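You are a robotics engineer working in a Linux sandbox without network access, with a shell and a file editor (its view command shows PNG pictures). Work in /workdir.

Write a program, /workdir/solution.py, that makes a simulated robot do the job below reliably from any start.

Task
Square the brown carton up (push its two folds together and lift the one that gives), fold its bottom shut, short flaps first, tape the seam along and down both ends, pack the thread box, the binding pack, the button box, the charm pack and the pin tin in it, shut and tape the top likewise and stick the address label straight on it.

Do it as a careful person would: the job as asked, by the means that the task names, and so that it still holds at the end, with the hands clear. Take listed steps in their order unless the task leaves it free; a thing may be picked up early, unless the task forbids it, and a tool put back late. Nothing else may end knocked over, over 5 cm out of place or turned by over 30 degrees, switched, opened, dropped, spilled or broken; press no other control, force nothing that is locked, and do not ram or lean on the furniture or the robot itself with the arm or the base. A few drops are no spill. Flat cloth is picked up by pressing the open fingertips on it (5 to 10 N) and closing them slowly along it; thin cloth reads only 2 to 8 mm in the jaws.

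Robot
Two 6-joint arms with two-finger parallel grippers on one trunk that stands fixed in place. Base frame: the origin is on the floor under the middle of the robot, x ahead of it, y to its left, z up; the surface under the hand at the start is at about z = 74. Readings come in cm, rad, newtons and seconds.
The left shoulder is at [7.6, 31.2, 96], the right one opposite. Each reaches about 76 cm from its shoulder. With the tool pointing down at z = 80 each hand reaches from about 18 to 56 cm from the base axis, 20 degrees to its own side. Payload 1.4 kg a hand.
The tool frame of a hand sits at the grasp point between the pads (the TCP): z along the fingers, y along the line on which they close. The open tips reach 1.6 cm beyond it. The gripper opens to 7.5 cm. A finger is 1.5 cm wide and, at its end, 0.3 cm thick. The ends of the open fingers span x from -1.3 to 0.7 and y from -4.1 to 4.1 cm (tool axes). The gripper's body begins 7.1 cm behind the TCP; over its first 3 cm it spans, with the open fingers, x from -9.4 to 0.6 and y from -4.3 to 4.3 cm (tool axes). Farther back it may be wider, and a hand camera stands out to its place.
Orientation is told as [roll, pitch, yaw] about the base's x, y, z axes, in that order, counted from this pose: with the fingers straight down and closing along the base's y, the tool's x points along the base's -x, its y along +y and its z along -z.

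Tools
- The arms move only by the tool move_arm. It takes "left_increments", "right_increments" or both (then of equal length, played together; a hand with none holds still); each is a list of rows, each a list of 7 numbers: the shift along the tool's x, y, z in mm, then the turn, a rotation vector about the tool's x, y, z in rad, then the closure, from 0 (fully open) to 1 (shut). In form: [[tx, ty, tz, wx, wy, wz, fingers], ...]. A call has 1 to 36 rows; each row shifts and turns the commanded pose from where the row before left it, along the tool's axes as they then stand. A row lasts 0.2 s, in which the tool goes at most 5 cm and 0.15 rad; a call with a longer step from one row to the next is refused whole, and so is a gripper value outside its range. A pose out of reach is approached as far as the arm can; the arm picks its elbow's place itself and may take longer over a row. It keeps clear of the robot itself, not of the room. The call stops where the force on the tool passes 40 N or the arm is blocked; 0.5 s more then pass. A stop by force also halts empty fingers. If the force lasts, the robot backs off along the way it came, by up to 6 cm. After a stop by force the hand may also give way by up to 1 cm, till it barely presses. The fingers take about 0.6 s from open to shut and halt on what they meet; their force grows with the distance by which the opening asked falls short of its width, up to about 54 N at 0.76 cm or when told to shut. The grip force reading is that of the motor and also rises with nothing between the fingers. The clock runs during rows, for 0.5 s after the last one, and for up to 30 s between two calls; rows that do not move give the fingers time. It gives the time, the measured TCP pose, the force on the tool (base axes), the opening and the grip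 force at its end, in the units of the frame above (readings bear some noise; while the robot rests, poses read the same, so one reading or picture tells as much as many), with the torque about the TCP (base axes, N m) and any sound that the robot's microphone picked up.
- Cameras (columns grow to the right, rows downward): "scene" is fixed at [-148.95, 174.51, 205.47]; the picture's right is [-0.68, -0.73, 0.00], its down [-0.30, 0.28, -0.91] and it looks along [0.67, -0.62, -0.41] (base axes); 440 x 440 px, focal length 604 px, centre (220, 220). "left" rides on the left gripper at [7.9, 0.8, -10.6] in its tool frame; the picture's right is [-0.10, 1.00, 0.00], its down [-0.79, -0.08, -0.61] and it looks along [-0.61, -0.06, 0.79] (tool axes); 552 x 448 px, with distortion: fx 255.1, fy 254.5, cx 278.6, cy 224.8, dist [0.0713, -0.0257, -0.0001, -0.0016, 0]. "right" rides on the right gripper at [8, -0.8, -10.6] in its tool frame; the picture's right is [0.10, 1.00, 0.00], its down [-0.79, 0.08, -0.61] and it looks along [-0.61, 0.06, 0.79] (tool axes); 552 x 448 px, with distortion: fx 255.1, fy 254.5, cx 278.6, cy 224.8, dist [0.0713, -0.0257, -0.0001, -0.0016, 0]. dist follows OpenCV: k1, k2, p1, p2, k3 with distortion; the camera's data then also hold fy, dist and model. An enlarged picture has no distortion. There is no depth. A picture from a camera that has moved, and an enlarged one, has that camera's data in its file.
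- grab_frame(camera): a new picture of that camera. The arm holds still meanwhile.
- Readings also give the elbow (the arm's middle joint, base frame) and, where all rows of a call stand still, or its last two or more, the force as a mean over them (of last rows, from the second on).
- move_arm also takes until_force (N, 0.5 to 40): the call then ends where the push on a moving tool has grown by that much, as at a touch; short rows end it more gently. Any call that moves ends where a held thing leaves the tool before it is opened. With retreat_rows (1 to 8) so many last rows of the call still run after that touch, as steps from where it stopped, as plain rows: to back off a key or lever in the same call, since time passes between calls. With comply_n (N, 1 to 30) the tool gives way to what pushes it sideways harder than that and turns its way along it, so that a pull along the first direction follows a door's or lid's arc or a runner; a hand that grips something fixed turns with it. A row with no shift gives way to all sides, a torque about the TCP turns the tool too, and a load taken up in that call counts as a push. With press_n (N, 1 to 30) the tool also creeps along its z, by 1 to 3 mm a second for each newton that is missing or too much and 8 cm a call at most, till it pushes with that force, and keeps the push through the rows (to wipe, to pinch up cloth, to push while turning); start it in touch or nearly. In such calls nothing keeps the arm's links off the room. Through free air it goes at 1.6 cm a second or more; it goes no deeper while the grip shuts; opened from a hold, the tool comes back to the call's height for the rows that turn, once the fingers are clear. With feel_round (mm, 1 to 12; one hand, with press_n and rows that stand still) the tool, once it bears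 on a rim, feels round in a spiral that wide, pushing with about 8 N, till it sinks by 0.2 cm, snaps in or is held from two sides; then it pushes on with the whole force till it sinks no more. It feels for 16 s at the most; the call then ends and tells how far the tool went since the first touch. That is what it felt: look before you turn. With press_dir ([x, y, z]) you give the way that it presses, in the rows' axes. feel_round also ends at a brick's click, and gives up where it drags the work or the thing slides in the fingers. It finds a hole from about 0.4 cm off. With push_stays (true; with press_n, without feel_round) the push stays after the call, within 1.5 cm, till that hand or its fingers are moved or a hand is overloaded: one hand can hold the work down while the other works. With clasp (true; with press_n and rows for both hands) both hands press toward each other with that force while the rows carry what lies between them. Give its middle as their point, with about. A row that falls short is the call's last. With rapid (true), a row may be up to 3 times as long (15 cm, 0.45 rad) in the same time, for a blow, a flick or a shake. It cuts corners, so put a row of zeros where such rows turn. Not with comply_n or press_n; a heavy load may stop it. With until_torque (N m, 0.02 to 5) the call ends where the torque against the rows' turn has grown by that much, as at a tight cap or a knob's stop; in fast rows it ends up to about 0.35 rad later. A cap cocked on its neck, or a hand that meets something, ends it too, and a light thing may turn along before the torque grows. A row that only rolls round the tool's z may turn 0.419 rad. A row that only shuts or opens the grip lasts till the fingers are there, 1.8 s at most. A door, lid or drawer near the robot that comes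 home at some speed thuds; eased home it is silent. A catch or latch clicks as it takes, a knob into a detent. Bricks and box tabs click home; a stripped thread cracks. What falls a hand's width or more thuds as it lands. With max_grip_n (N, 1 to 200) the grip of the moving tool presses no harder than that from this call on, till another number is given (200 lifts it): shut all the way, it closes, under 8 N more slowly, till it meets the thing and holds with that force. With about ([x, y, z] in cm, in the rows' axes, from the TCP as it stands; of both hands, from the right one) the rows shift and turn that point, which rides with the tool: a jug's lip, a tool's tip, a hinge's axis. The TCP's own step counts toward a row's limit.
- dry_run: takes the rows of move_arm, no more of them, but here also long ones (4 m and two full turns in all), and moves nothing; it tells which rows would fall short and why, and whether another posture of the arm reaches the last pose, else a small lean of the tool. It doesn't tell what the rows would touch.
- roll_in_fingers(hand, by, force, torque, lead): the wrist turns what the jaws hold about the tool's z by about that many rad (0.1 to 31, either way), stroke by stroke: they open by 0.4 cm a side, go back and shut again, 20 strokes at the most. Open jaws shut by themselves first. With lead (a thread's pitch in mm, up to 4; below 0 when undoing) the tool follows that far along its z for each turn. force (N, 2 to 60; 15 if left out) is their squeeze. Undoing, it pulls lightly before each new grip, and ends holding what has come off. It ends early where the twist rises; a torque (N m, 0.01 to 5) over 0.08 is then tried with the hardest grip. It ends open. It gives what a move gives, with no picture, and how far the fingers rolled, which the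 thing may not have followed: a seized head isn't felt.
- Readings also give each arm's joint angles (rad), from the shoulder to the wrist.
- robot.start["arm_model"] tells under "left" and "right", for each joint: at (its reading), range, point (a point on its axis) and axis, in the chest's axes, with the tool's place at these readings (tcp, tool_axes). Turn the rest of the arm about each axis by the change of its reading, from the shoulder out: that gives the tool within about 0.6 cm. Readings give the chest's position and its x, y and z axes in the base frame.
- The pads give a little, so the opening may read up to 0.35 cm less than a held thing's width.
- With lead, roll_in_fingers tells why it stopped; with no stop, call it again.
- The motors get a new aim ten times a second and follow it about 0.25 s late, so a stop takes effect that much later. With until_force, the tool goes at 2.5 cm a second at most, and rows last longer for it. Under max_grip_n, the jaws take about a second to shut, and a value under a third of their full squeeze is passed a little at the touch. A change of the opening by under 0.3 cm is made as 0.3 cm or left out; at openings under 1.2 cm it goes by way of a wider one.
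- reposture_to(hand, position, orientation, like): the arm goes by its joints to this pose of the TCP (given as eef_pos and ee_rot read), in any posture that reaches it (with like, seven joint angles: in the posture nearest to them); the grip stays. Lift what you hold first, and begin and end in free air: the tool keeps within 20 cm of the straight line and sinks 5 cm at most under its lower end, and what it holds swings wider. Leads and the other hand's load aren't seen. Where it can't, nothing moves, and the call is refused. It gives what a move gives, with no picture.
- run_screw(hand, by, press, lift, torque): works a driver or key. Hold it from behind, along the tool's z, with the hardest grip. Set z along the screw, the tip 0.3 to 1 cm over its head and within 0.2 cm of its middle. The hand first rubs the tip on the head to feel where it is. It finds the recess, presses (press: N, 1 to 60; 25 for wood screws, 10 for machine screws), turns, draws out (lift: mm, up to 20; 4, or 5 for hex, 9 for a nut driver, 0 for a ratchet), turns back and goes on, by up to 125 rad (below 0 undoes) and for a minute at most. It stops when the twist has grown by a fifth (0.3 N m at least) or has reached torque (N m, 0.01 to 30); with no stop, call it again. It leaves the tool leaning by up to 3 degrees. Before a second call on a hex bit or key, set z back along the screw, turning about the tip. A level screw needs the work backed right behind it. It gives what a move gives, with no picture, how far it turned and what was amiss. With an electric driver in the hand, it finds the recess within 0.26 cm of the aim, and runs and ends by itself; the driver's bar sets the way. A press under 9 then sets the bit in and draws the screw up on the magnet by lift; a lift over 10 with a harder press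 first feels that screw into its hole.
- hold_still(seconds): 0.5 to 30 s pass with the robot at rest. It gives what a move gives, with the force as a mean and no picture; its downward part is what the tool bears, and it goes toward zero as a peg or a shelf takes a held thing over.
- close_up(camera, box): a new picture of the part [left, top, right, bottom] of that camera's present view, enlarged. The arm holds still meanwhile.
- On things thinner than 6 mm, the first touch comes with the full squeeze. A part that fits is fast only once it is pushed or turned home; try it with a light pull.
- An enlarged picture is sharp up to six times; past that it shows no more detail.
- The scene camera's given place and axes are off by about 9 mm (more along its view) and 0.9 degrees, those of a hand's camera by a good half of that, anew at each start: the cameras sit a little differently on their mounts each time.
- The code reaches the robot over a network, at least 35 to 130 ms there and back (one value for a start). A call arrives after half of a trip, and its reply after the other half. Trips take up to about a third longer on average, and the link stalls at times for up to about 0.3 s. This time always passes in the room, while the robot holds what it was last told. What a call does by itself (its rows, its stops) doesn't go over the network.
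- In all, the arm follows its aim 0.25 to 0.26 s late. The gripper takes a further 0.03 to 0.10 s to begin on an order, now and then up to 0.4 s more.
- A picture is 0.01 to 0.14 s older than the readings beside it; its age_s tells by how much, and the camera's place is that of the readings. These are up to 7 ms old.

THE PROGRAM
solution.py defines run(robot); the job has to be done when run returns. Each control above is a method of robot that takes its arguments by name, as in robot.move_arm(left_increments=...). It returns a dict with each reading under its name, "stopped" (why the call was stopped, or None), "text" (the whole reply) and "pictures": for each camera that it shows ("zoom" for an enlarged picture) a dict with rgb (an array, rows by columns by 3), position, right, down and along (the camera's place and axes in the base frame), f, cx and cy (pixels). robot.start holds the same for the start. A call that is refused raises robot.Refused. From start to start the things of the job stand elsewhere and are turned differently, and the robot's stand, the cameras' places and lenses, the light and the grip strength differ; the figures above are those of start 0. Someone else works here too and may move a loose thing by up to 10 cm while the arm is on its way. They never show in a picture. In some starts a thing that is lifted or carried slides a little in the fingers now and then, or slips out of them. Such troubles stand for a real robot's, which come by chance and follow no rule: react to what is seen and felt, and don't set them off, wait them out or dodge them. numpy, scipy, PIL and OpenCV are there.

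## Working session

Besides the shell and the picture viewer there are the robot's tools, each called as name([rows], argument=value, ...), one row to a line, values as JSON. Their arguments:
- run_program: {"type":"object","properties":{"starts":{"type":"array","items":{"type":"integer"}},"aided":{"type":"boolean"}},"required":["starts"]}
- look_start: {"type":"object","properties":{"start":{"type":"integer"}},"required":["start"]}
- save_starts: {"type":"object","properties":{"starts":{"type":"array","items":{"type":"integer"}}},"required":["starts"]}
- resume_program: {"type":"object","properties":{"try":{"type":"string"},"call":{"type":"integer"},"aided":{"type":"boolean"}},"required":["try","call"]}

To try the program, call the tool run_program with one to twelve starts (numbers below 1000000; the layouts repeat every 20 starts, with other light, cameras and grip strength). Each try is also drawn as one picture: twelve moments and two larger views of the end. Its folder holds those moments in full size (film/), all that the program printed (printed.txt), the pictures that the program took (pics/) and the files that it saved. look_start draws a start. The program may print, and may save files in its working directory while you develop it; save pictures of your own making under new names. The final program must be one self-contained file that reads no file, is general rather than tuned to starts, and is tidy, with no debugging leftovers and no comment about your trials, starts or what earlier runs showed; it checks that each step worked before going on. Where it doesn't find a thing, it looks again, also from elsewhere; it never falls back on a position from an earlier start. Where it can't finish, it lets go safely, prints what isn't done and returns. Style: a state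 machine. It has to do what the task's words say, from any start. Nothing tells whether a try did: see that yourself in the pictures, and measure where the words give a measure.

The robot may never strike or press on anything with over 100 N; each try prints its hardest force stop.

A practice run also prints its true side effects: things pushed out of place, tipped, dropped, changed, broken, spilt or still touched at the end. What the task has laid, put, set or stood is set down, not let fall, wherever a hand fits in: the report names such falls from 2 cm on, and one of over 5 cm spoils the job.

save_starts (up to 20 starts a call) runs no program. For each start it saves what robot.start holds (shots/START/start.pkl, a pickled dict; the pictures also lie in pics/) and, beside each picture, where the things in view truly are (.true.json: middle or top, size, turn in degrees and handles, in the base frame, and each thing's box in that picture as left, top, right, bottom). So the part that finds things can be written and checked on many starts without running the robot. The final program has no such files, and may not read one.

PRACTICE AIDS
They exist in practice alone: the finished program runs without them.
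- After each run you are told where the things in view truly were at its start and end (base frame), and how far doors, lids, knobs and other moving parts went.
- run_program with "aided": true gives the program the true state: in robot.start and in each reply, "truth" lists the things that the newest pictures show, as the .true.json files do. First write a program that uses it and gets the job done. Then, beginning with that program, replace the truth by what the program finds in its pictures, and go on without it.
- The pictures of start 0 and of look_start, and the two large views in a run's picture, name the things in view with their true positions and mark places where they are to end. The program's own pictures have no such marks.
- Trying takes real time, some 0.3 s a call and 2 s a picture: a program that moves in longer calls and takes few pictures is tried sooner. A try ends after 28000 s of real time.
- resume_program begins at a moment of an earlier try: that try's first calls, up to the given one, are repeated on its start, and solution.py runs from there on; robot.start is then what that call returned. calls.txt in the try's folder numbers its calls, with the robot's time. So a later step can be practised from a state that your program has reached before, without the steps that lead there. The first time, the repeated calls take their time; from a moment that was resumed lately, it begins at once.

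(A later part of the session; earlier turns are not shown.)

```bash
cd /workdir && grep -h "inside" runs/080_start64/log.txt runs/080_start63/log.txt | cut -c1-220; echo; tail -22 runs/080_start54/log.txt | cut -c1-170; echo; tail -22 runs/080_start62/log.txt | cut -c1-170; grep -n "tape" runs/080_start65/log.txt | cut -c1-250
```

```text
310    inside thread(0.3 3.7 -3 -2.5 0) moved (-0.06 -0.07 0)
323    inside thread(1.6 3.7 -3.1 1.6 3) moved (-0.07 -0.08 0)
346    inside thread(1.6 3.7 -3.1 1.6 3) binding(0 -3.3 -3.6 -2.4 0) moved (-0.06 -0.08 0)
359    inside thread(1.6 3.7 -3.1 1.8 3) binding(2 -3.4 -3.7 -6.2 3) moved (-0.09 -0.05 0)
382    inside thread(1.6 3.7 -3.1 1.8 3) binding(2 -3.4 -3.7 -6.2 3) button(-7.2 -3.3 -3.3 0.8 0) moved (-0.08 -0.04 0)
406    inside thread(1.6 3.7 -3.1 1.8 3) binding(1.9 -3.3 -3.7 -5.2 3) button(-7.2 -3.3 -3.3 0.8 0) charm(-0.9 -2.9 -1.6 0.8 3) moved (-0.09 -0.04 0)
429    inside thread(1.5 3.7 -3.1 1.8 3) binding(1.9 -3.3 -3.7 -5.2 3) button(-7.2 -3.3 -3.3 0.8 0) charm(-0.7 -3.1 -1.6 0.8 3) pin(-7.1 3.8 -3.4 -1.2 0) moved (-0.08 -0.05 0)
312    inside thread(0 3.9 -3 0.7 0) moved (-0.02 -0.08 0)
325    inside thread(1.9 4 -3.1 4.7 3) moved (-0.01 -0.1 0)
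348    inside thread(1.9 4 -3.1 4.7 3) binding(-0.1 -3.3 -3.6 -0.3 0) moved (-0.01 -0.12 0)
361    inside thread(1.9 4 -3.1 4.7 3) binding(2.2 -3.6 -3.7 -4.3 3) moved (0.01 -0.09 0)
384    inside thread(1.9 4 -3.1 4.7 3) binding(2.2 -3.6 -3.7 -4.3 3) button(-7.1 -3.3 -3.3 0.7 0) moved (0 -0.09 0)
408    inside thread(1.9 4.1 -3.1 4.8 3) binding(2.2 -3.5 -3.7 -4.2 3) button(-7.1 -3.3 -3.3 0.8 0) charm(-0.9 -3.1 -1.6 0.8 3) moved (0.01 -0.08 0)
431    inside thread(1.9 4.1 -3.1 4.8 3) binding(2.2 -3.5 -3.7 -4.2 3) button(-7.1 -3.3 -3.3 0.8 0) charm(-0.8 -3.3 -1.6 -0.2 3) pin(-7.2 3.8 -3.4 -5.2 0) moved (0.01 -0.08 0)

583 carton stands (43.39 -8.26 151.6) sh 0 fl (90 90 90 90) un (90 90 90 90) q 0.88 | err (0.16 0.06 -0.16) sh 1 (-0 -0 -0 -0) res 0.09
583 STATE 4 0 align 1
583 drag (0 0) 1.50
595 STATE 4 0 inspect 2
601 carton stands (42.25 -4.42 168.2) sh -0 fl (90 90 90 90) un (90 90 90 90) q 0.89 | err (0.06 0.09 0.18) sh 0 (-0 -0 -0 -0) res 0.08
601 STATE 4 0 stick_label 1
604    find address label (60.28 -30.94 0.06) 66 0.90 0.90 0.90  err (0.07 0.05 0 0.06)
610 label 0 0.04
637    label (-0.16 -0.4 -0.05) -0.21 (84.4 84.5)
637 STATE 4 0 check_label 1
643 carton stands (42.22 -4.5 168.3) sh -0 fl (90 90 90 90) un (90 90 90 90) q 0.89 | err (0.04 0.06 0.12) sh 0 (-0 -0 -0 -0) res 0.08
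643    find address label (41.19 -8.65 168) 130 0.93 0.95 0.95  err (-0.03 -0.06 0.05 -0)
643 STATE 5 0 return_gun 1
645    find tape gun (38.17 -54.77 39.55) 146 0.84 0.91 -0.17  err (0.06 0.12 0 0.55)
649 tape gun 2.20
655 STATE 5 0 return_gun 2
658    find tape gun (46 -47.27 -0.18) 119 0.73 0.88 -0.30 NONE err None true (45.4 -47.3 76.9) 0.00 tilt 0
658    find tape gun (52.9 -48.28 164.2) 140 0.51 0.65 -0.44 NONE err None true (45.4 -47.3 76.9) 0.00 tilt 0
660    find tape gun (50.03 -47.39 -1.09) 122 0.51 0.61 -0.19 NONE err None true (45.4 -47.3 76.9) 0.00 tilt 0
660    find tape gun (52.73 -48.01 166.1) 133 0.70 0.64 -0.43 NONE err None true (45.4 -47.3 76.9) 0.00 tilt 0
662    find tape gun (45.81 -47.21 359.9) 141 0.89 0.91 -0.17  err (0.1 0.09 0 -0.08)
662 STATE 5 0 rest 1

615 carton stands (43.61 -7.9 150) sh -0 fl (90 90 90 90) un (90 90 90 90) q 0.90 | err (0.06 -0.05 -0.82) sh 0 (-0 -0 -0 -0) res 0.11
615 STATE 4 0 align 1
615 drag (0 0) 1.50
629 STATE 4 0 inspect 2
635 carton stands (41.82 -4.02 167.3) sh 0 fl (90 90 90 90) un (90 90 90 90) q 0.89 | err (0.11 -0 -0.32) sh 1 (-0 -0 -0 -0) res 0.08
635 STATE 4 0 stick_label 1
638    find address label (62.58 -31.69 -13.97) 66 0.91 0.91 0.91  err (-0.12 -0.1 0 0.03)
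643 label 0 0.00
670    label (0.04 -0.05 -0.05) 0.65 (84.4 84.5)
670 STATE 4 0 check_label 1
676 carton stands (41.82 -4.04 167.3) sh 0 fl (90 90 90 90) un (90 90 90 90) q 0.89 | err (0.1 -0.05 -0.36) sh 1 (-0 -0 -0 -0) res 0.12
676    find address label (41.02 -7.93 167.5) 132 0.94 0.95 0.95  err (0.02 -0.04 0.05 -0.5)
676 STATE 5 0 return_gun 1
678    find tape gun (38.06 -54.92 40.36) 146 0.83 0.74 -0.26  err (-0.24 0.16 0 0.36)
682 tape gun 2.16
688 STATE 5 0 return_gun 2
691    find tape gun (46.65 -48.31 -2.74) 116 0.61 0.82 -0.29 NONE err None true (45.2 -47.6 76.9) 0.00 tilt 0
691    find tape gun (52.46 -48.9 164.6) 142 0.54 0.52 -0.41 NONE err None true (45.2 -47.6 76.9) 0.00 tilt 0
693    find tape gun (50.13 -48.08 -0.82) 116 0.49 0.44 -0.23 NONE err None true (45.2 -47.6 76.9) 0.00 tilt 0
693    find tape gun (52.37 -48.88 166.6) 134 0.67 0.37 -0.41 NONE err None true (45.2 -47.6 76.9) 0.00 tilt 0
695    find tape gun (45.58 -48.03 -0.71) 143 0.88 0.55 -0.19  err (-0.21 -0.04 0 -0.71)
695 STATE 5 0 rest 1
5:27    find tape gun (44.31 -48.72 -0.04) 933 0.86 0.76 -0.26  err (0.01 0.03 0 -0.04)
8:29    find tape gun (44.32 -48.75 0.37) 122 0.81 0.84 -0.28  err (0.02 0 0 0.37)
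9:33 tape gun 2.18
34:174 STATE 1 5 tape 1
35:176    find tape gun (38.04 -54.75 40.34) 146 0.87 0.91 -0.18  err (0.04 0.11 0 0.34)
36:180 tape gun 2.18
88:251 STATE 1 5 check_tape 1
90:257    tape 41 30 29 25 24 23 26 31 34 36 38 41 43 6 5 59 54 51
180:517 STATE 3 0 tape 1
181:519    find tape gun (39.27 -55.12 39.57) 146 0.86 0.90 -0.17  err (-0.03 0.03 0 0.57)
182:523 tape gun 2.18
234:593 STATE 3 0 check_tape 1
236:599    tape 33 29 27 26 23 22 27 31 34 37 40 43 46 48 51 46 44 42
251:665    find tape gun (38.17 -55.06 39.91) 146 0.87 0.91 -0.17  err (-0.03 0.1 0 -0.09)
252:669 tape gun 2.18
254:678    find tape gun (44.82 -49.12 0.5) 122 0.81 0.88 -0.28  err (0.12 -0.06 0 0.5)
```

```bash
cd /workdir && cat src/55_sight.py
```

```text
# ---------------------------------------------------------------- fitting shapes to pictures

WORK_AREA = ((25, -66), (65, 45))   # corners of the part of the mat where things can lie


@lru_cache(maxsize=None)
def prism(half, sides):
    """A block's faces (normal, distance) and points on its edges, each with the two faces that meet there."""
    angles = np.arange(sides) * 2 * np.pi / sides
    normals = np.vstack([np.c_[np.cos(angles), np.sin(angles), 0 * angles], Z, -Z])
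    distances = np.linalg.norm(normals * half, axis=1)
    corners = np.c_[np.cos(angles + np.pi / sides), np.sin(angles + np.pi / sides), 0 * angles]
    corners *= np.array(half) / np.cos(np.pi / sides)
    spacing, up, points, faces = max(0.4, max(half) / 10), half[2] * Z, [], []
    for side, corner in enumerate(corners):
        for start, end, other in ((corner - up, corner + up, (side + 1) % sides),
                                  (corners[side - 1] + up, corner + up, sides),
                                  (corners[side - 1] - up, corner - up, sides + 1)):
            count = int(np.linalg.norm(end - start) / spacing + 0.5)
            points += [mix(start, end, (index + 0.5) / count) for index in range(count)]
            faces += [(side, other)] * count
    return normals, distances, np.array(points), np.array(faces)


def form(solid):
    return prism(tuple(solid.half), solid.sides)


def outline(blocks):
    return np.vstack([apply(solid.frame, form(solid)[2]) for solid in blocks])


def hidden(eye, points, blocks):
    """Which points lie behind or within a block."""
    covered = np.zeros(len(points), bool)
    for solid in blocks:
        normals, distances = form(solid)[:2]
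        back = inverse(solid.frame)
        start = normals @ apply(back, eye) - distances + 0.03
        rates = apply(back, points) @ normals.T - distances + 0.03 - start + 1e-9
        crossings = -start / rates
        enters, leaves = np.where(rates < 0, crossings, 0).max(1), np.where(rates > 0, crossings, 1).min(1)
        covered |= enters < leaves
    return covered


def contour(view, blocks, screens=()):
    """Which points of the outline show as a block's border, their outward normals in the picture,
    and whether they border the whole shape."""
    borders, outward, lengthwise = [], [], []
    for solid in blocks:
        normals, distances, _, faces = form(solid)
        facing = normals @ apply(inverse(solid.frame), view.eye) > distances
        first, second = normals[faces.T] @ solid.frame[:3, :3].T
        borders.append(facing[faces[:, 0]] != facing[faces[:, 1]])
        outward.append(first + second)
        lengthwise.append(unit(np.cross(first, second)))
    points, outward, lengthwise = outline(blocks), np.vstack(outward), np.vstack(lengthwise)
    shown = np.flatnonzero(np.concatenate(borders) & (view.sample(view.clear, view.project(points)) > 0.99))
    shown = shown[~hidden(view.eye, points[shown], [*blocks, *screens])]
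    points = points[shown]
    aside = unit(np.cross(points - view.eye, lengthwise[shown]))
    aside *= np.sign((aside * outward[shown]).sum(1, keepdims=True))
    pixels, beside, ahead = (view.project(points + 0.05 * step) for step in (0, aside, lengthwise[shown]))
    normals = unit((ahead - pixels)[:, ::-1] * (1, -1) + 1e-9)
    normals *= np.sign(((beside - pixels) * normals).sum(1, keepdims=True))
    return shown, normals, ~hidden(view.eye, mix(view.eye, points + 0.3 * aside, 3), blocks)


class Sight:
    """Looks for things of certain colours in a few views."""

    STEPS = np.linspace(-3, 3, 25)

    def __init__(self, views, colours, screens=()):
        self.views, self.screens = views, screens
        self.shares = [view.share(colours) for view in views]

    def votes(self, points):
        """For each view 1 where a point shows in the colours, -1 where it does not, and 0 where it is out of sight."""
        votes = []
        for view, share in zip(self.views, self.shares):
            pixels = view.project(points)
            votes.append(view.sample(view.clear * (2 * share - 1), pixels))
        return np.array(votes)

    def search(self, blocks, centre, reach, yaws, step, count):
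        """Some places (x, y, yaw) where much of a shape shows in the colours and little of the ground round it."""
        skin = []
        for solid in blocks:
            points = form(solid)[2] * (1 - np.minimum(0.5 * step / solid.half, 1))
            chosen = np.random.default_rng(0).integers(len(points), size=40 + 100 // len(blocks) ** 2)
            skin.extend(apply(solid.frame, points[chosen]))
        skin = np.array(skin)
        angles = np.radians(np.arange(0, 360, 6))
        directions = np.c_[np.cos(angles), np.sin(angles), 0 * angles]
        foot = skin[skin[:, 2] < skin[:, 2].min() + 1.5]
        middle = foot.mean(0)
        spokes = (((foot - middle) @ directions.T).max(0) + 2 * step) / np.maximum(directions @ directions.T, 1e-3)
        ring = middle + directions * spokes.min(1, keepdims=True)
        ring[:, 2] = outline(blocks)[:, 2].min()
        points = np.vstack([skin, ring]) / step
        levels, layer = np.unique(np.round(points[:, 2]), return_inverse=True)
        low, high = np.clip([np.subtract(centre[:2], reach), np.add(centre[:2], reach)], *WORK_AREA)
        size, rim = ((high - low) / step).astype(int) + 1, int(np.linalg.norm(points[:, :2], axis=1).max()) + 2
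        ticks = [start + np.arange(-rim, length + rim) * step for start, length in zip(low, size)]
        grid = np.meshgrid(levels * step, *ticks, indexing="ij")
        votes = self.votes(np.stack(grid, -1)[..., [1, 2, 0]])
        filled = votes.sum(0) / (np.abs(votes).sum(0) + 0.5)
        free = np.maximum(-votes.min(0), -filled)
        scores = []
        for yaw in yaws:
            cells = np.round(points @ about(Z, yaw).T).astype(int) + rim
            parts = [(filled if index < len(skin) else free)[level, x:x + size[0], y:y + size[1]]
                     for index, (level, (x, y, _)) in enumerate(zip(layer, cells))]
            scores.append(sum(parts[:len(skin)]) / len(skin) + 0.3 * sum(parts[len(skin):]) / len(ring))
        scores, places = np.array(scores), []
        for _ in range(count):
            turned, x, y = np.unravel_index(scores.argmax(), scores.shape)
            places.append(np.array([low[0] + x * step, low[1] + y * step, yaws[turned]]))
            scores[max(turned - 2, 0):turned + 3, max(x - 2, 0):x + 3, max(y - 2, 0):y + 3] = -np.inf
        return places

    def filled(self, blocks):
        """How far the inside of a shape shows in the colours, from -1 to 1."""
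        points = np.vstack([apply(solid.frame, 0.85 * form(solid)[2]) for solid in blocks])
        votes = self.votes(points) * [~hidden(view.eye, points, self.screens) for view in self.views]
        return votes.sum() / (np.abs(votes).sum() + 0.1 * len(points))

    def edges(self, blocks, scale, only=None):
        """For each view, the edges next to the outer outline, or to chosen points of it (True: to all)."""
        points, found = outline(blocks), []
        for view, share in zip(self.views, self.shares):
            shown, normals, outer = contour(view, blocks, self.screens)
            used = outer if only is None else np.broadcast_to(only, len(points))[shown]
            if not used.any():
                continue
            shown, normals, outer = shown[used], normals[used], outer[used]
            pixels = view.project(points[shown])
            width = np.maximum(scale * view.focal[0] / np.linalg.norm(points[shown] - view.eye, axis=1), 1.5)
            line = pixels[:, None] + (width[:, None] * self.STEPS)[..., None] * normals[:, None]
            layers = np.dstack([view.tones, share])
            change = view.sample(layers, line + normals[:, None]) - view.sample(layers, line - normals[:, None])
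            signal = 1.5 * np.linalg.norm(change[..., :3], axis=2) + outer[:, None] * np.maximum(-change[..., 3], 0)
            signal *= (view.sample(view.clear, line) > 0.99) * np.exp(-self.STEPS ** 2 / 4)
            weights = signal ** 4 + 1e-12
            targets = pixels + (weights @ self.STEPS / weights.sum(1) * width)[:, None] * normals
            found.append((view, shown, normals, targets, 1 - 1 / (1 + (signal.max(1) / 0.3) ** 2), width))
        return found

    def match(self, blocks, scale=0.12, only=None):
        """How many points of the outline show, and the share of them that lie on edges."""
        strengths = np.concatenate([[], *(edge[4] for edge in self.edges(blocks, scale, only))])
        return len(strengths), strengths.sum() / (len(strengths) + 3)

    def fit(self, shape, values, spread, scales=(0.6, 0.4, 0.3, 0.2, 0.15, 0.1, 0.1), only=None):
        """Changes the values of a shape till its outline lies on the pictures' edges."""
        first, values, spread = np.array(values, float), np.array(values, float), np.array(spread, float)
        for scale in scales:
            nudged = np.array([outline(shape(values + 0.01 * step)) for step in (0 * spread, *np.diag(spread))])
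            normal, pull = np.eye(len(values)), (first - values) / spread
            for view, shown, normals, targets, strength, width in self.edges(shape(values), scale, only):
                misses = ((targets - view.project(nudged[:, shown])) * normals).sum(2) / width
                slopes = (misses[0] - misses[1:]) / 0.01
                weighted = slopes * strength / (1 + misses[0] ** 2)
                normal, pull = normal + weighted @ slopes.T, pull + weighted @ misses[0]
            values = values + np.linalg.solve(normal, pull) * spread
        return values


# ---------------------------------------------------------------- finding things

BROWN = {"card": 1.0, "tape": 1.0, "yellow": 0.7, "wood": 0.5}


def slid(grip, values):
    """What becomes of a grip if the thing shifts (x, y, z) and turns (degrees about y, z) in the tool's axes."""
    return grip @ inverse(tool_at(PAD + values[:3], about(Y, values[3]) @ about(Z, values[4]), PAD))


@dataclass(eq=False)
class Thing:
    """Something that rests on a level surface: how it looks, and how high its frame lies."""
    name: str
    colours: dict
    shape: list         # the blocks that show in these colours, in its own frame
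    level: float
    turns: int          # in how many ways it can be turned without a change
    width: float = 0.0  # between the jaws
    bulk: list = None   # the blocks that the arms keep clear of, if not those of its shape

    def blocks(self, frame):
        return [solid._replace(frame=frame @ solid.frame) for solid in self.shape]

    def cover(self, frame):
        return [solid._replace(frame=frame @ solid.frame) for solid in self.bulk or self.shape]

    def find(self, views, centre=(0, 0), reach=np.inf, screens=(), ground=0.0):
        """Its frame, or None if the views do not show it clearly."""
        def frame(place):
            return flat_pose(*place[:2], self.level + ground, place[2])

        def blocks(place):
            return self.blocks(frame(place))

        sight, hue = Sight(views, self.colours, screens), Sight(views, dict([*self.colours.items()][:1]), screens)
        radius = np.linalg.norm(outline(self.shape)[:, :2], axis=1).max()
        step = np.clip(radius / 8, 0.5, 1)
        yaws = np.arange(0, 360 / self.turns, np.degrees(1.3 * step / radius))
        places = [sight.fit(blocks, place, (1, 1, 8 if len(yaws) > 2 else 0.01))
                  for place in sight.search(blocks((0, 0, 0)), centre, reach, yaws, step, 4)]
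        places = [place for place in places if hue.filled(blocks(place)) > -0.85]
        if not places:
            return None
        place = max(places, key=lambda place: sight.match(blocks(place))[1] + 0.5 * sight.filled(blocks(place)))
        count, share = sight.match(blocks(place))
        note("   find", self.name, place, count, share, sight.filled(blocks(place)), hue.filled(blocks(place)))
        return frame(place) if count > 38 and share > 0.75 and share + sight.filled(blocks(place)) / 4 > 0.78 else None

    def in_hand(self, view, grip, guess=(0, 0, 0, 0, 0)):
        """How it has slid from a grip, as the view from that hand shows: about as guessed, or else swung far."""
        def blocks(values):
            return self.blocks(view.hand() @ inverse(slid(grip, values)))

        def fit(start):
            values = sight.fit(blocks, start, (0.4, 0.1, 0.08, 8, 1.5), (0.5, 0.35, 0.25, 0.15, 0.1, 0.07, 0.05), True)
            return values, sight.match(blocks(values), 0.08, True)[1]

        sight = Sight([view], self.colours)
        values, share = fit(guess)
        others = [fit((0, 0, 0.7, degrees, 0)) for degrees in range(-70, 71, 10)] if share < 0.7 else []
        note("   in hand", self.name, values, share, *max(others, key=lambda fitted: fitted[1], default=()))
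        return max([(values, share + 0.12)] + others, key=lambda fitted: fitted[1])[0]


def slant(view, plate):
    """The sine of the angle under which a view shows a plate; seen edge on, it would fit any edge behind it."""
    return abs(unit(apply(inverse(plate.frame), view.eye))[2])


def fit_carton(sight, guess, reach, turn_by):
    """The carton that is most like a guess and fits the views, and the share of its outline that lies on edges."""
    def carton(values):
        return guess.but(place=values[:3], shear=values[3], flaps=values[4:])

    def blocks(values):
        return carton(values).blocks()

    yaws = guess.place[2] + np.arange(-turn_by, turn_by + 1, 4)
    found = sight.search(guess.but(place=(0, 0, 0)).blocks(), guess.place, reach, yaws, 1.0, 2)
    spread = (1.5, 1.5, 6, 0.02 if guess.shear > 80 else 6, *[0.01] * 4)
    fits = [sight.fit(blocks, np.r_[place, guess.shear, guess.flaps], spread, (1.2, 0.9, 0.7, 0.5, 0.35, 0.25, 0.15))
            for place in (*found, guess.place)]
    values = max(fits, key=lambda values: sight.match(blocks(values))[1])
    free_edge = np.concatenate([np.where(form(solid)[3][:, 0] == 1, index, -1) for index, solid in enumerate(guess.blocks())])
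    if not guess.lying and guess.flaps[2] < 80:
        for flap in (2, 3, 0, 1):
            def merit(degrees):
                bent = blocks(np.where(np.arange(8) == 4 + flap, degrees, values))
                edges = sum((strength - 0.4).sum() * min(1, slant(view, bent[4 + flap]) / 0.25)
                            for view, _, _, _, strength, _ in sight.edges(bent, 0.2, free_edge == 4 + flap))
                return edges + 12 * sight.filled([bent[4 + flap]]) - 0.02 * abs(degrees - guess.flaps[flap])
            values[4 + flap] = max(np.arange(-9, 112, 4), key=merit)
        spread = (*spread[:4], 3, 3, 3, 3)
    values = sight.fit(blocks, values, spread, (0.2, 0.12, 0.1), True)
    return carton(values), sight.match(blocks(values))[1]
```

```bash
cd /workdir && ls runs/080_start54/k | tail -8; cat tools/kv.py; cat tools/lib.py; cat src/62_gun.py
```

```text
604_find.pkl
611_peeled.pkl
643_carton.pkl
643_find.pkl
645_find.pkl
658_find.pkl
660_find.pkl
662_find.pkl
# kv.py cols scale files[:index] -> v/a.png
exec(open('/workdir/tools/lib.py').read())
cols,sc=int(sys.argv[1]),float(sys.argv[2]); ims=[]
for a in sys.argv[3:]:
    f,_,i=a.partition(':'); V=kept(f)['views']
    for k,v in enumerate(V):
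        if i and str(k) not in i.split(','): continue
        im=cv2.resize(v.rgb[:380,:,::-1],None,fx=sc,fy=sc,interpolation=cv2.INTER_AREA); cv2.putText(im,'%s %s:%d'%(f.split('/')[-3][4:],os.path.basename(f)[:-4],k),(2,10),0,.38,(0,255,255)); ims.append(im)
ims+=[ims[0]*0]*(-len(ims)%cols)
cv2.imwrite('/workdir/v/a.png',np.vstack([np.hstack(ims[i:i+cols]) for i in range(0,len(ims),cols)]))
import glob,pickle,sys,os,time,json
for _f in sorted(glob.glob('/workdir/src/*.py')): exec(compile(open(_f).read(),_f,'exec'))
np.set_printoptions(precision=2,suppress=True,linewidth=220)
def start(s): return pickle.load(open(f'/workdir/shots/{s}/start.pkl','rb'))
def loadview(f):
    v=View.__new__(View); v.__dict__.update(pickle.load(open(f,'rb'))); return v
def ortho(v,x0,x1,y0,y1,z,res=30,grid=1):
    xs=np.arange(x0,x1,1/res); ys=np.arange(y1,y0,-1/res); P=np.stack([*np.meshgrid(xs,ys),np.full((len(ys),len(xs)),z)],-1)
    uv=v.project(P).astype(np.float32); im=cv2.remap(v.rgb,uv[...,0],uv[...,1],cv2.INTER_CUBIC)[...,::-1].copy()
    for x in np.arange(np.ceil(x0),x1,grid):
        cv2.putText(im,'%g'%x,(int((x-x0)*res)-8,12),0,.35,(0,255,255))
        for y in np.arange(np.ceil(y0),y1,grid): cv2.circle(im,(int(round((x-x0)*res)),int(round((y1-y)*res))),1,(0,255,255),-1)
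    for y in np.arange(np.ceil(y0),y1,grid): cv2.putText(im,'%g'%y,(0,int((y1-y)*res)+4),0,.35,(0,255,255))
    return im
def lastrun(): return max(glob.glob('/workdir/runs/*/'),key=os.path.getmtime)
def probe(arm,tool,op=0,blocks=()):
    q,m=arm.solve(tool); S=body(arm,tool,op)
    return f'{arm.name[0]} q{q} m{m:.2f}'+('' if S is None else f' furn {distance_to_blocks(S,FURNITURE):.1f}'+''.join(f' {distance_to_blocks(S,b):.1f}' for b in blocks))
def plane(v,F,u0,u1,w0,w1,res=30,axes=(0,1),off=0):
    us=np.arange(u0,u1,1/res); ws=np.arange(w1,w0,-1/res); U,W=np.meshgrid(us,ws); P=np.full(U.shape+(3,),float(off)); P[...,axes[0]]=U; P[...,axes[1]]=W
    uv=v.project(apply(F,P)).astype(np.float32); im=cv2.remap(v.rgb,uv[...,0],uv[...,1],cv2.INTER_CUBIC)[...,::-1].copy()
    for x in np.arange(np.ceil(u0),u1):
        cv2.putText(im,'%g'%x,(int((x-u0)*res)-8,12),0,.35,(0,255,255))
        for y in np.arange(np.ceil(w0),w1): cv2.circle(im,(int(round((x-u0)*res)),int(round((w1-y)*res))),1,(255,255,0),-1)
    for y in np.arange(np.ceil(w0),w1): cv2.putText(im,'%g'%y,(0,int((w1-y)*res)+4),0,.35,(0,255,255))
    return im
def kept(f,arms=None):
    d=pickle.load(open(f,'rb')); out=[]
    for e in d['views']:
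        v=View.__new__(View); v.__dict__.update(e); v.rgb=cv2.imdecode(v.png,1)
        if arms:
            v.arm=arms[0 if v.side>0 else 1]
            if hasattr(v.arm,'cal'): v.arm.cal.refresh(v)
        out.append(v)
    d['views']=out; return d
def arms_of(run):
    st=pickle.load(open(min(glob.glob(run+'/cp/*.pkl'),key=lambda f:int(os.path.basename(f)[:-4])),'rb')); A=[]
    for d in st['arms']: a=Arm.__new__(Arm); a.__dict__.update(d); A.append(a)
    return A,st['mat']

def fresh_survey(run):
    f=sorted(glob.glob(run+'/k/*survey.pkl'))
    if f: d=pickle.load(open(f[-1],'rb')); A=[]; mat=d['mat']; [A.append(Arm.__new__(Arm)) or A[-1].__dict__.update(x) for x in d['arms']]
    else: A,mat=arms_of(run); f=sorted(glob.glob(run+'/k/*carton.pkl'))[:1]
    for a in A: a.adjust(np.zeros(18))
    cal=Calibration(A); cal.mat=np.array([mat[0],0,0]); return A,cal,kept(f[-1],A)['views']
def run_arms(run,fresh=False):
    """arms with a calibration made anew from the survey (cached)"""
    f=run+'/cal.pkl'; A,cal,V=fresh_survey(run)
    if os.path.exists(f) and not fresh:
        E,C,cal.mat=pickle.load(open(f,'rb')); cal.settled=True
        for a,e,c in zip(A,E,C): a.adjust(e); a.mat_colour=c
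    else:
        if not cal.settle(V): print('NOT SETTLED',run)
        pickle.dump(([a.errors for a in A],[a.mat_colour for a in A],cal.mat),open(f,'wb'))
    for a in A: a.cal=cal
    return A
def draw(v,blocks,sc=1,col=(0,0,255)):
    im=cv2.resize(v.rgb[...,::-1],None,fx=sc,fy=sc,interpolation=cv2.INTER_CUBIC); P=contour(v,blocks)[0]
    for p in (v.project(outline(blocks)[P])+.5)*sc: cv2.circle(im,(int(p[0]),int(p[1])),1,col,-1)
    return im
def sheet(ims,cols,f='/workdir/v/a.png'):
    ims=list(ims); ims+=[ims[0]*0]*(-len(ims)%cols); cv2.imwrite(f,np.vstack([np.hstack(ims[i:i+cols]) for i in range(0,len(ims),cols)]))

def carton_of(d): c=Carton.__new__(Carton); c.__dict__.update(d); return c
def tell(c): return '%s %s sh %.0f fl %s'%('L' if c.lying else 'S',c.place.round(1),c.shear,c.flaps.round())

def note(*a): SAID[:]=a
SAID=[]
THINGS={t.name:t for t in (GUN,LABEL,BOARD,*GOODS)}


# ---------------------------------------------------------------- the tape gun

# Its frame lies in its middle, with x toward the roller and z up while it lies on its side.
ROLLER, ROLLER_RADIUS = np.array([14.15, -5.05, 0.0]), 1.2
BLADE = np.array([13.0, -2.6, 0.0])
GUN_LEVEL = TABLE + 2.9
GUN_WEIGHT, GUN_BALANCE = 4.3, np.array([2.5, 0.5, 0.0])
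FOREHAND = pose((-5.6, -1.75, -0.2), hand_axes(0, 25, 0))     # the grip that reaches it where it is kept
BACKHAND = pose((-5.0, -1.75, -0.7), hand_axes(180, -6, 0))   # the grip that can tape
GUN_PARK = flat_pose(38, -55, GUN_LEVEL, 40)                  # where both grips reach it
GUN_SPHERES = np.vstack(
    [beads((-14.3, -1.75, z), (-3, -1.75, z), 1.2, 6) for z in (-0.7, 0.7)]
    + [[(3.6 + 4.4 * np.cos(a), 0.9 + 4.4 * np.sin(a), z, 1.0) for a in np.arange(0, 6.28, 0.63)] for z in (-1.9, 1.9)]
    + [beads((-4, -2.7, -2.6), (11, -4.6, -2.6), 0.3, 6), beads(ROLLER - 1.7 * Z, ROLLER + 1.7 * Z, ROLLER_RADIUS, 3)])
GUN = Thing("tape gun", {"red": 1.0, "tape": 1.0}, level=GUN_LEVEL, turns=1, width=2.2,
            shape=[block(np.eye(4), (12.8, 1.85, 3), (-8.8, -1.75, 0)),
                   block(np.eye(4), (10.6, 10.6, 4.7), (3.6, 0.95, 0.2), 24)],
            bulk=[block(np.eye(4), (13, 2.2, 3.8), (-8.9, -1.75, 0)), block(np.eye(4), (10.7, 10.7, 5.8), (3.6, 0.9, 0)),
                  block(np.eye(4), (7, 5, 5.8), (12, -3.8, 0))])
OVERTURNED_GUN = Thing(GUN.name, {**GUN.colours, "grey": 1.0, "wood": 0.5}, level=GUN_LEVEL, turns=1,   # its side plate is up
                       shape=[block(np.eye(4), (12.8, 1.85, 3), (-8.8, 1.75, -0.8)),
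                              block(np.eye(4), (10.6, 10.6, 4.7), (3.6, -0.95, -0.1), 24),
                              block(flat_pose(1.3, 0.4, 2.6, 0), (10.2, 5.8, 0.2)),
                              block(flat_pose(7.75, 0.7, 2.6, 41.5), (6.5, 3.3, 0.2)),
                              block(flat_pose(4.2, 2.9, 2.6, 4.2), (16, 2, 0.2))])


def gun_over(carton, along, height, tilt):
    """The gun's pose with its roller in the plane of the seam and its handle raised by tilt degrees."""
    axes = about(Y, -tilt) @ np.array([-X, Z, Y]).T
    return carton @ tool_at((along, 0, height), axes, ROLLER)


def gun_room(rig, frame, grip):
    """How much room the hand has to take the gun at a place or to lay it there; below 0 it cannot."""
    tools = [frame @ grip @ pose((0, 0, -back)) for back in (0, 6)] + [shifted(frame @ grip, 5 * Z)]
    return min(min(10 * rig.right.solve(tool)[1] - 0.3, rig.clearance(rig.right, tool, 4.5, (GUN.name,), True) + 0.5)
               for tool in tools)


def hold_gun(hand, grip):
    hand.hold(GUN, grip, carried(inverse(grip), GUN_SPHERES), (GUN_WEIGHT, apply(inverse(grip), GUN_BALANCE)))


def grip_gun(rig, frame, grip, force=200):
    hand, tool = rig.right, frame @ grip
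    rig.go({hand: Way(tool @ pose((0, 0, -6)), 4.5)})
    rig.move({hand: tool}, speed=8)
    rig.seize(hand, GUN, force)
    hold_gun(hand, grip)


def hang_gun(rig, frame):
    """Lifts the overturned gun by the end of its handle, so lightly that it swings down in the fingers.

    Set down at the place that is returned, it goes on turning the same way and comes to lie on its proper side.
    """
    def grip(degrees, yaw):
        return tool_at((-11, -1.75, 0.5), about(Y, -degrees) @ hand_axes(yaw), PAD)

    hand = rig.right
    degrees, yaw = max(product((180, 165, 195, 150, 210, 218), (0, 180)),
                       key=lambda option: min(gun_room(rig, frame, grip(*option)), 0.2))
    offset = (frame[:3, 3] - hand.base)[:2]
    lifted = pose((*hand.base[:2] + offset * min(1, 33 / np.hypot(*offset)), GUN_LEVEL + 23), (frame @ grip(180, yaw))[:3, :3])
    note("hang", degrees, yaw, gun_room(rig, frame, grip(degrees, yaw)), hand.solve(hand.eased(lifted, FINGERTIP))[1])
    grip_gun(rig, frame, grip(degrees, yaw), 20)
    rig.move({hand: [between(shifted(hand.goal, 9 * Z), lifted, share) for share in (0.25, 1)]}, speed=6)
    hold_gun(hand, grip(38, yaw))
    hand.allow_for_slide(grip(116, yaw))
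    return GUN_PARK if yaw else GUN_PARK @ pose(axes=about(Z, -35))


def tape_shows(views, carton):
    """Whether a band that differs from the card beside it runs along the seam and down the near wall."""
    top, across = LONG_HINGE + CARD / 2, np.arange(-5.5, 5.6, 0.25)
    places = [(along, top, Z) for along in np.arange(-10.5, 11, 1.5)] + [(LENGTH / 2, top - down, X) for down in (1, 2.5, 4)]
    points = apply(carton.frame, [[(along, y, height) for y in across] for along, height, _ in places])
    normals = np.array([normal for _, _, normal in places]) @ carton.frame[:3, :3].T
    contrast = np.full(len(places), np.nan)
    for view in views:
        pixels = view.project(points)
        tones = view.sample(view.tones, pixels) * (1, 1, 0.5)
        tones[view.sample(view.clear, pixels) < 0.99] = np.nan
        tones[(unit(view.eye - points[:, 0]) * normals).sum(1) < 0.2] = np.nan
        middle, *sides = (np.median(tones[:, band], axis=1) for band in (abs(across) < 1.6, across < -3.4, across > 3.4))
        contrast = np.fmax(contrast, np.fmin(*np.linalg.norm(middle - sides, axis=2)))
    note("   tape", *np.nan_to_num(100 * contrast, nan=-1).astype(int))
    return np.isnan(contrast).sum() < 6 and np.nanmin(contrast) > 0.035


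class Taping:
    """One strip of tape: up the far wall, along the seam, and down the near wall.

    It begins while the gripped gun still lies on the table.
    """

    END, TOP = LENGTH / 2 + ROLLER_RADIUS, LID + ROLLER_RADIUS   # the roller's middle on a wall and on the flaps
    LEG = 5.5

    def __init__(self, rig, carton):
        self.rig, self.hand, self.frame = rig, rig.right, carton.frame
        self.extra = np.zeros(3)       # push that makes up for the drag, in the carton's axes
        self.rise = 0.0                # by how much the roller lies higher than the arm's readings tell
        self.at = None                 # the roller's last step: along the seam, height and tilt
        self.whole = True              # no break has been heard
        self.first_seen, self.slide = GUN.in_hand(rig.look(self.hand), BACKHAND), np.zeros(5)

    def gun_has_slid(self):
        """Looks how the gun sits in the fingers, and allows for a small change from now on."""
        seen = GUN.in_hand(self.rig.look(self.hand), BACKHAND, self.first_seen + self.slide)
        self.slide = (seen - self.first_seen) * (1, 0, 0, 1, 0)
        grip = slid(BACKHAND, self.slide)
        change = np.linalg.norm(apply(inverse(grip), ROLLER) - apply(inverse(self.hand.grip), ROLLER))
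        note("   slid", seen - self.first_seen, change)
        if change > 0.6:
            self.hand.allow_for_slide(grip)
        if abs(self.slide[3]) > 13:
            raise Trouble("the gun has swung round in the fingers")
        return change > 0.6

    def way(self, along, height, tilt, push=(0, 0, 0)):
        return Way(gun_over(self.frame, along, height - self.rise, tilt) @ self.hand.grip, None,
                   self.frame[:3, :3] @ push, apply(inverse(self.hand.grip), ROLLER))

    def roll(self, steps, normal=(0, 0, 0), force=0.0):
        """Leads the roller through steps while it presses along a normal, and never back; returns the sounds."""
        hand, axes, normal, sounds = self.hand, self.frame[:3, :3], np.asarray(normal, float), set()
        for step in steps:
            ahead = unit((step[0] - self.at[0], 0, step[1] - self.at[1]))
            if self.gun_has_slid():
                sounds |= heard(self.rig.move({hand: self.way(*step, -normal)}, speed=4, spin=20))
            for _ in range(3):
                sounds |= heard(self.rig.move({hand: self.way(*step, normal * force + self.extra)}, speed=4, spin=20))
                miss = hand.miss() @ axes
                if np.linalg.norm(miss) > 3.2:
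                    raise Trouble("the roller has left its way")
                miss -= normal * (normal @ miss)
                behind = miss @ ahead
                self.extra = self.extra + 0.7 * hand.effort(axes @ (miss - 0.5 * ahead * min(behind, 0))) @ axes
                self.extra /= max(1, np.linalg.norm(self.extra) / 6)
                note("roll", step, apply(inverse(self.frame) @ hand.now(), hand.point), self.extra, hand.opening, np.degrees(np.arcsin(-(hand.now() @ inverse(hand.grip))[2, ::2])), *sounds)
                if behind < 0.5:
                    break
            self.at = step
        return sounds

    def lay(self, steps, normal, force, overlap=None):
        """Rolls where tape has to be heard paying out, and not breaking.

        The step with the given index may run onto the strip of the carton's other end, which clicks as a break does.
        """
        sounds = [self.roll([step], normal, force) for step in steps]
        self.whole &= any("rip" in heard_there for heard_there in sounds)
        self.whole &= all("snap" not in heard_there or index == overlap for index, heard_there in enumerate(sounds))

    def shut_flaps(self):
        """The left hand's open fingers press both long flaps down."""
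        hand, axes = self.rig.left, lean_axes(self.frame, 30, 0, 180)
        self.rig.go({hand: touch(self.frame, (6, 0, LID + 8), axes, opening=JAW)})
        steps = ((4, 0, JAW), (3, 8, 7), (1.5, 14, 6), (0.3, 20, 5))
        self.rig.move({hand: [touch(self.frame, (6, 0, LID + rise), axes, -force * Z, opening)
                              for rise, force, opening in steps]}, speed=4, rest=1)
        note("shut", hand.miss())
        if hand.miss()[2] < -0.8:
            raise Trouble("the long flaps do not go down")

    def steady(self, point, lean):
        """One fingertip holds the carton; more force than this would drive it into the card."""
        hand, axes = self.rig.left, lean_axes(self.frame, *lean)
        lift_off(self.rig, [hand], self.frame[:3, :3] @ (1.5, -2, 3))
        self.rig.go({hand: touch(self.frame, (*point, LID + 3), axes, opening=0)})
        self.rig.move({hand: [touch(self.frame, (*point, LID + 0.4), axes, -force * Z) for force in (0, 13)]}, speed=4)

    def far_half(self):
        hand, end, top = self.hand, self.END, self.TOP
        start = (-end, LID - self.LEG, 96)
        self.rig.go({hand: self.way(-end - 2.5, *start[1:])}, speed=15)
        if self.gun_has_slid():
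            self.rig.move({hand: self.way(-end - 2.5, *start[1:])}, speed=4)
        self.rig.move({hand: [self.way(*start), self.way(*start, 7 * X + 0.7 * Z)]}, speed=3, rest=3)
        self.at, self.extra = start, 1.5 * Z
        self.lay([(-end, LID - depth, 96) for depth in (4, 2.5, 1.2)], X, 7, overlap=0)
        self.roll([(-end, LID - 0.9, 96)], X, 1)
        self.extra /= 2
        self.roll([(-end, top, 95), (-9.8, top, 92)])
        self.extra[2] = 0
        self.lay([(-9, top, 90), (-7, top, 88), (-4.5, top, 84)], -Z, 11)

    def near_half(self):
        end, top = self.END, self.TOP
        self.steady((1.8, -6.3), (16, -47, 173))
        self.extra = 1.3 * X
        self.lay([(-1.5, top, 76), (1.5, top, 68), (4.5, top, 59), (7.5, top, 51), (10.3, top, 45)], -Z, 9)
        self.steady((-2.5, -2.2), (22, -46, 179))
        self.extra /= 2
        self.roll([(11, top, 45)], -Z, 1)
        self.rise = np.clip(self.hand.miss()[2] - CARD / 2, 0, 0.8)
        self.roll([(end + 0.6, top - 0.2, 43), (end + 0.7, LID - 0.6, 41), (end + 0.4, LID - 1.8, 40)])
        self.extra = -0.5 * Z
        self.roll([(end - 0.2, LID - 2.0, 40)], -X, 3)
        self.extra[2] -= 1
        self.lay([(end, LID - depth, 40) for depth in (3.6, self.LEG)], -X, 6, overlap=1)

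    def cut(self):
        """Tips the gun till its blade bites, and backs off."""
        hand = self.hand
        for tilt in range(47, 73, 5):
            reach = max(ROLLER_RADIUS, -apply(gun_over(np.eye(4), 0, 0, tilt), BLADE)[0])
            way = self.way(LENGTH / 2 + reach, LID - self.LEG, tilt, self.extra - 6 * X)
            if "snap" in heard(self.rig.move({hand: way}, speed=3, spin=15)):
                break
        note("cut", tilt)
        self.rig.move({hand: self.way(self.END + 4, LID - 5, 58)}, speed=3)
        lift_off(self.rig, [self.rig.left], (0, 2, 3))
```

```bash
cd /workdir && python3 tools/kv.py 3 0.7 runs/080_start54/k/658_find.pkl runs/080_start54/k/660_find.pkl runs/080_start54/k/662_find.pkl runs/080_start62/k/691_find.pkl runs/080_start62/k/693_find.pkl runs/080_start62/k/695_find.pkl
```

```text
(no output)
```

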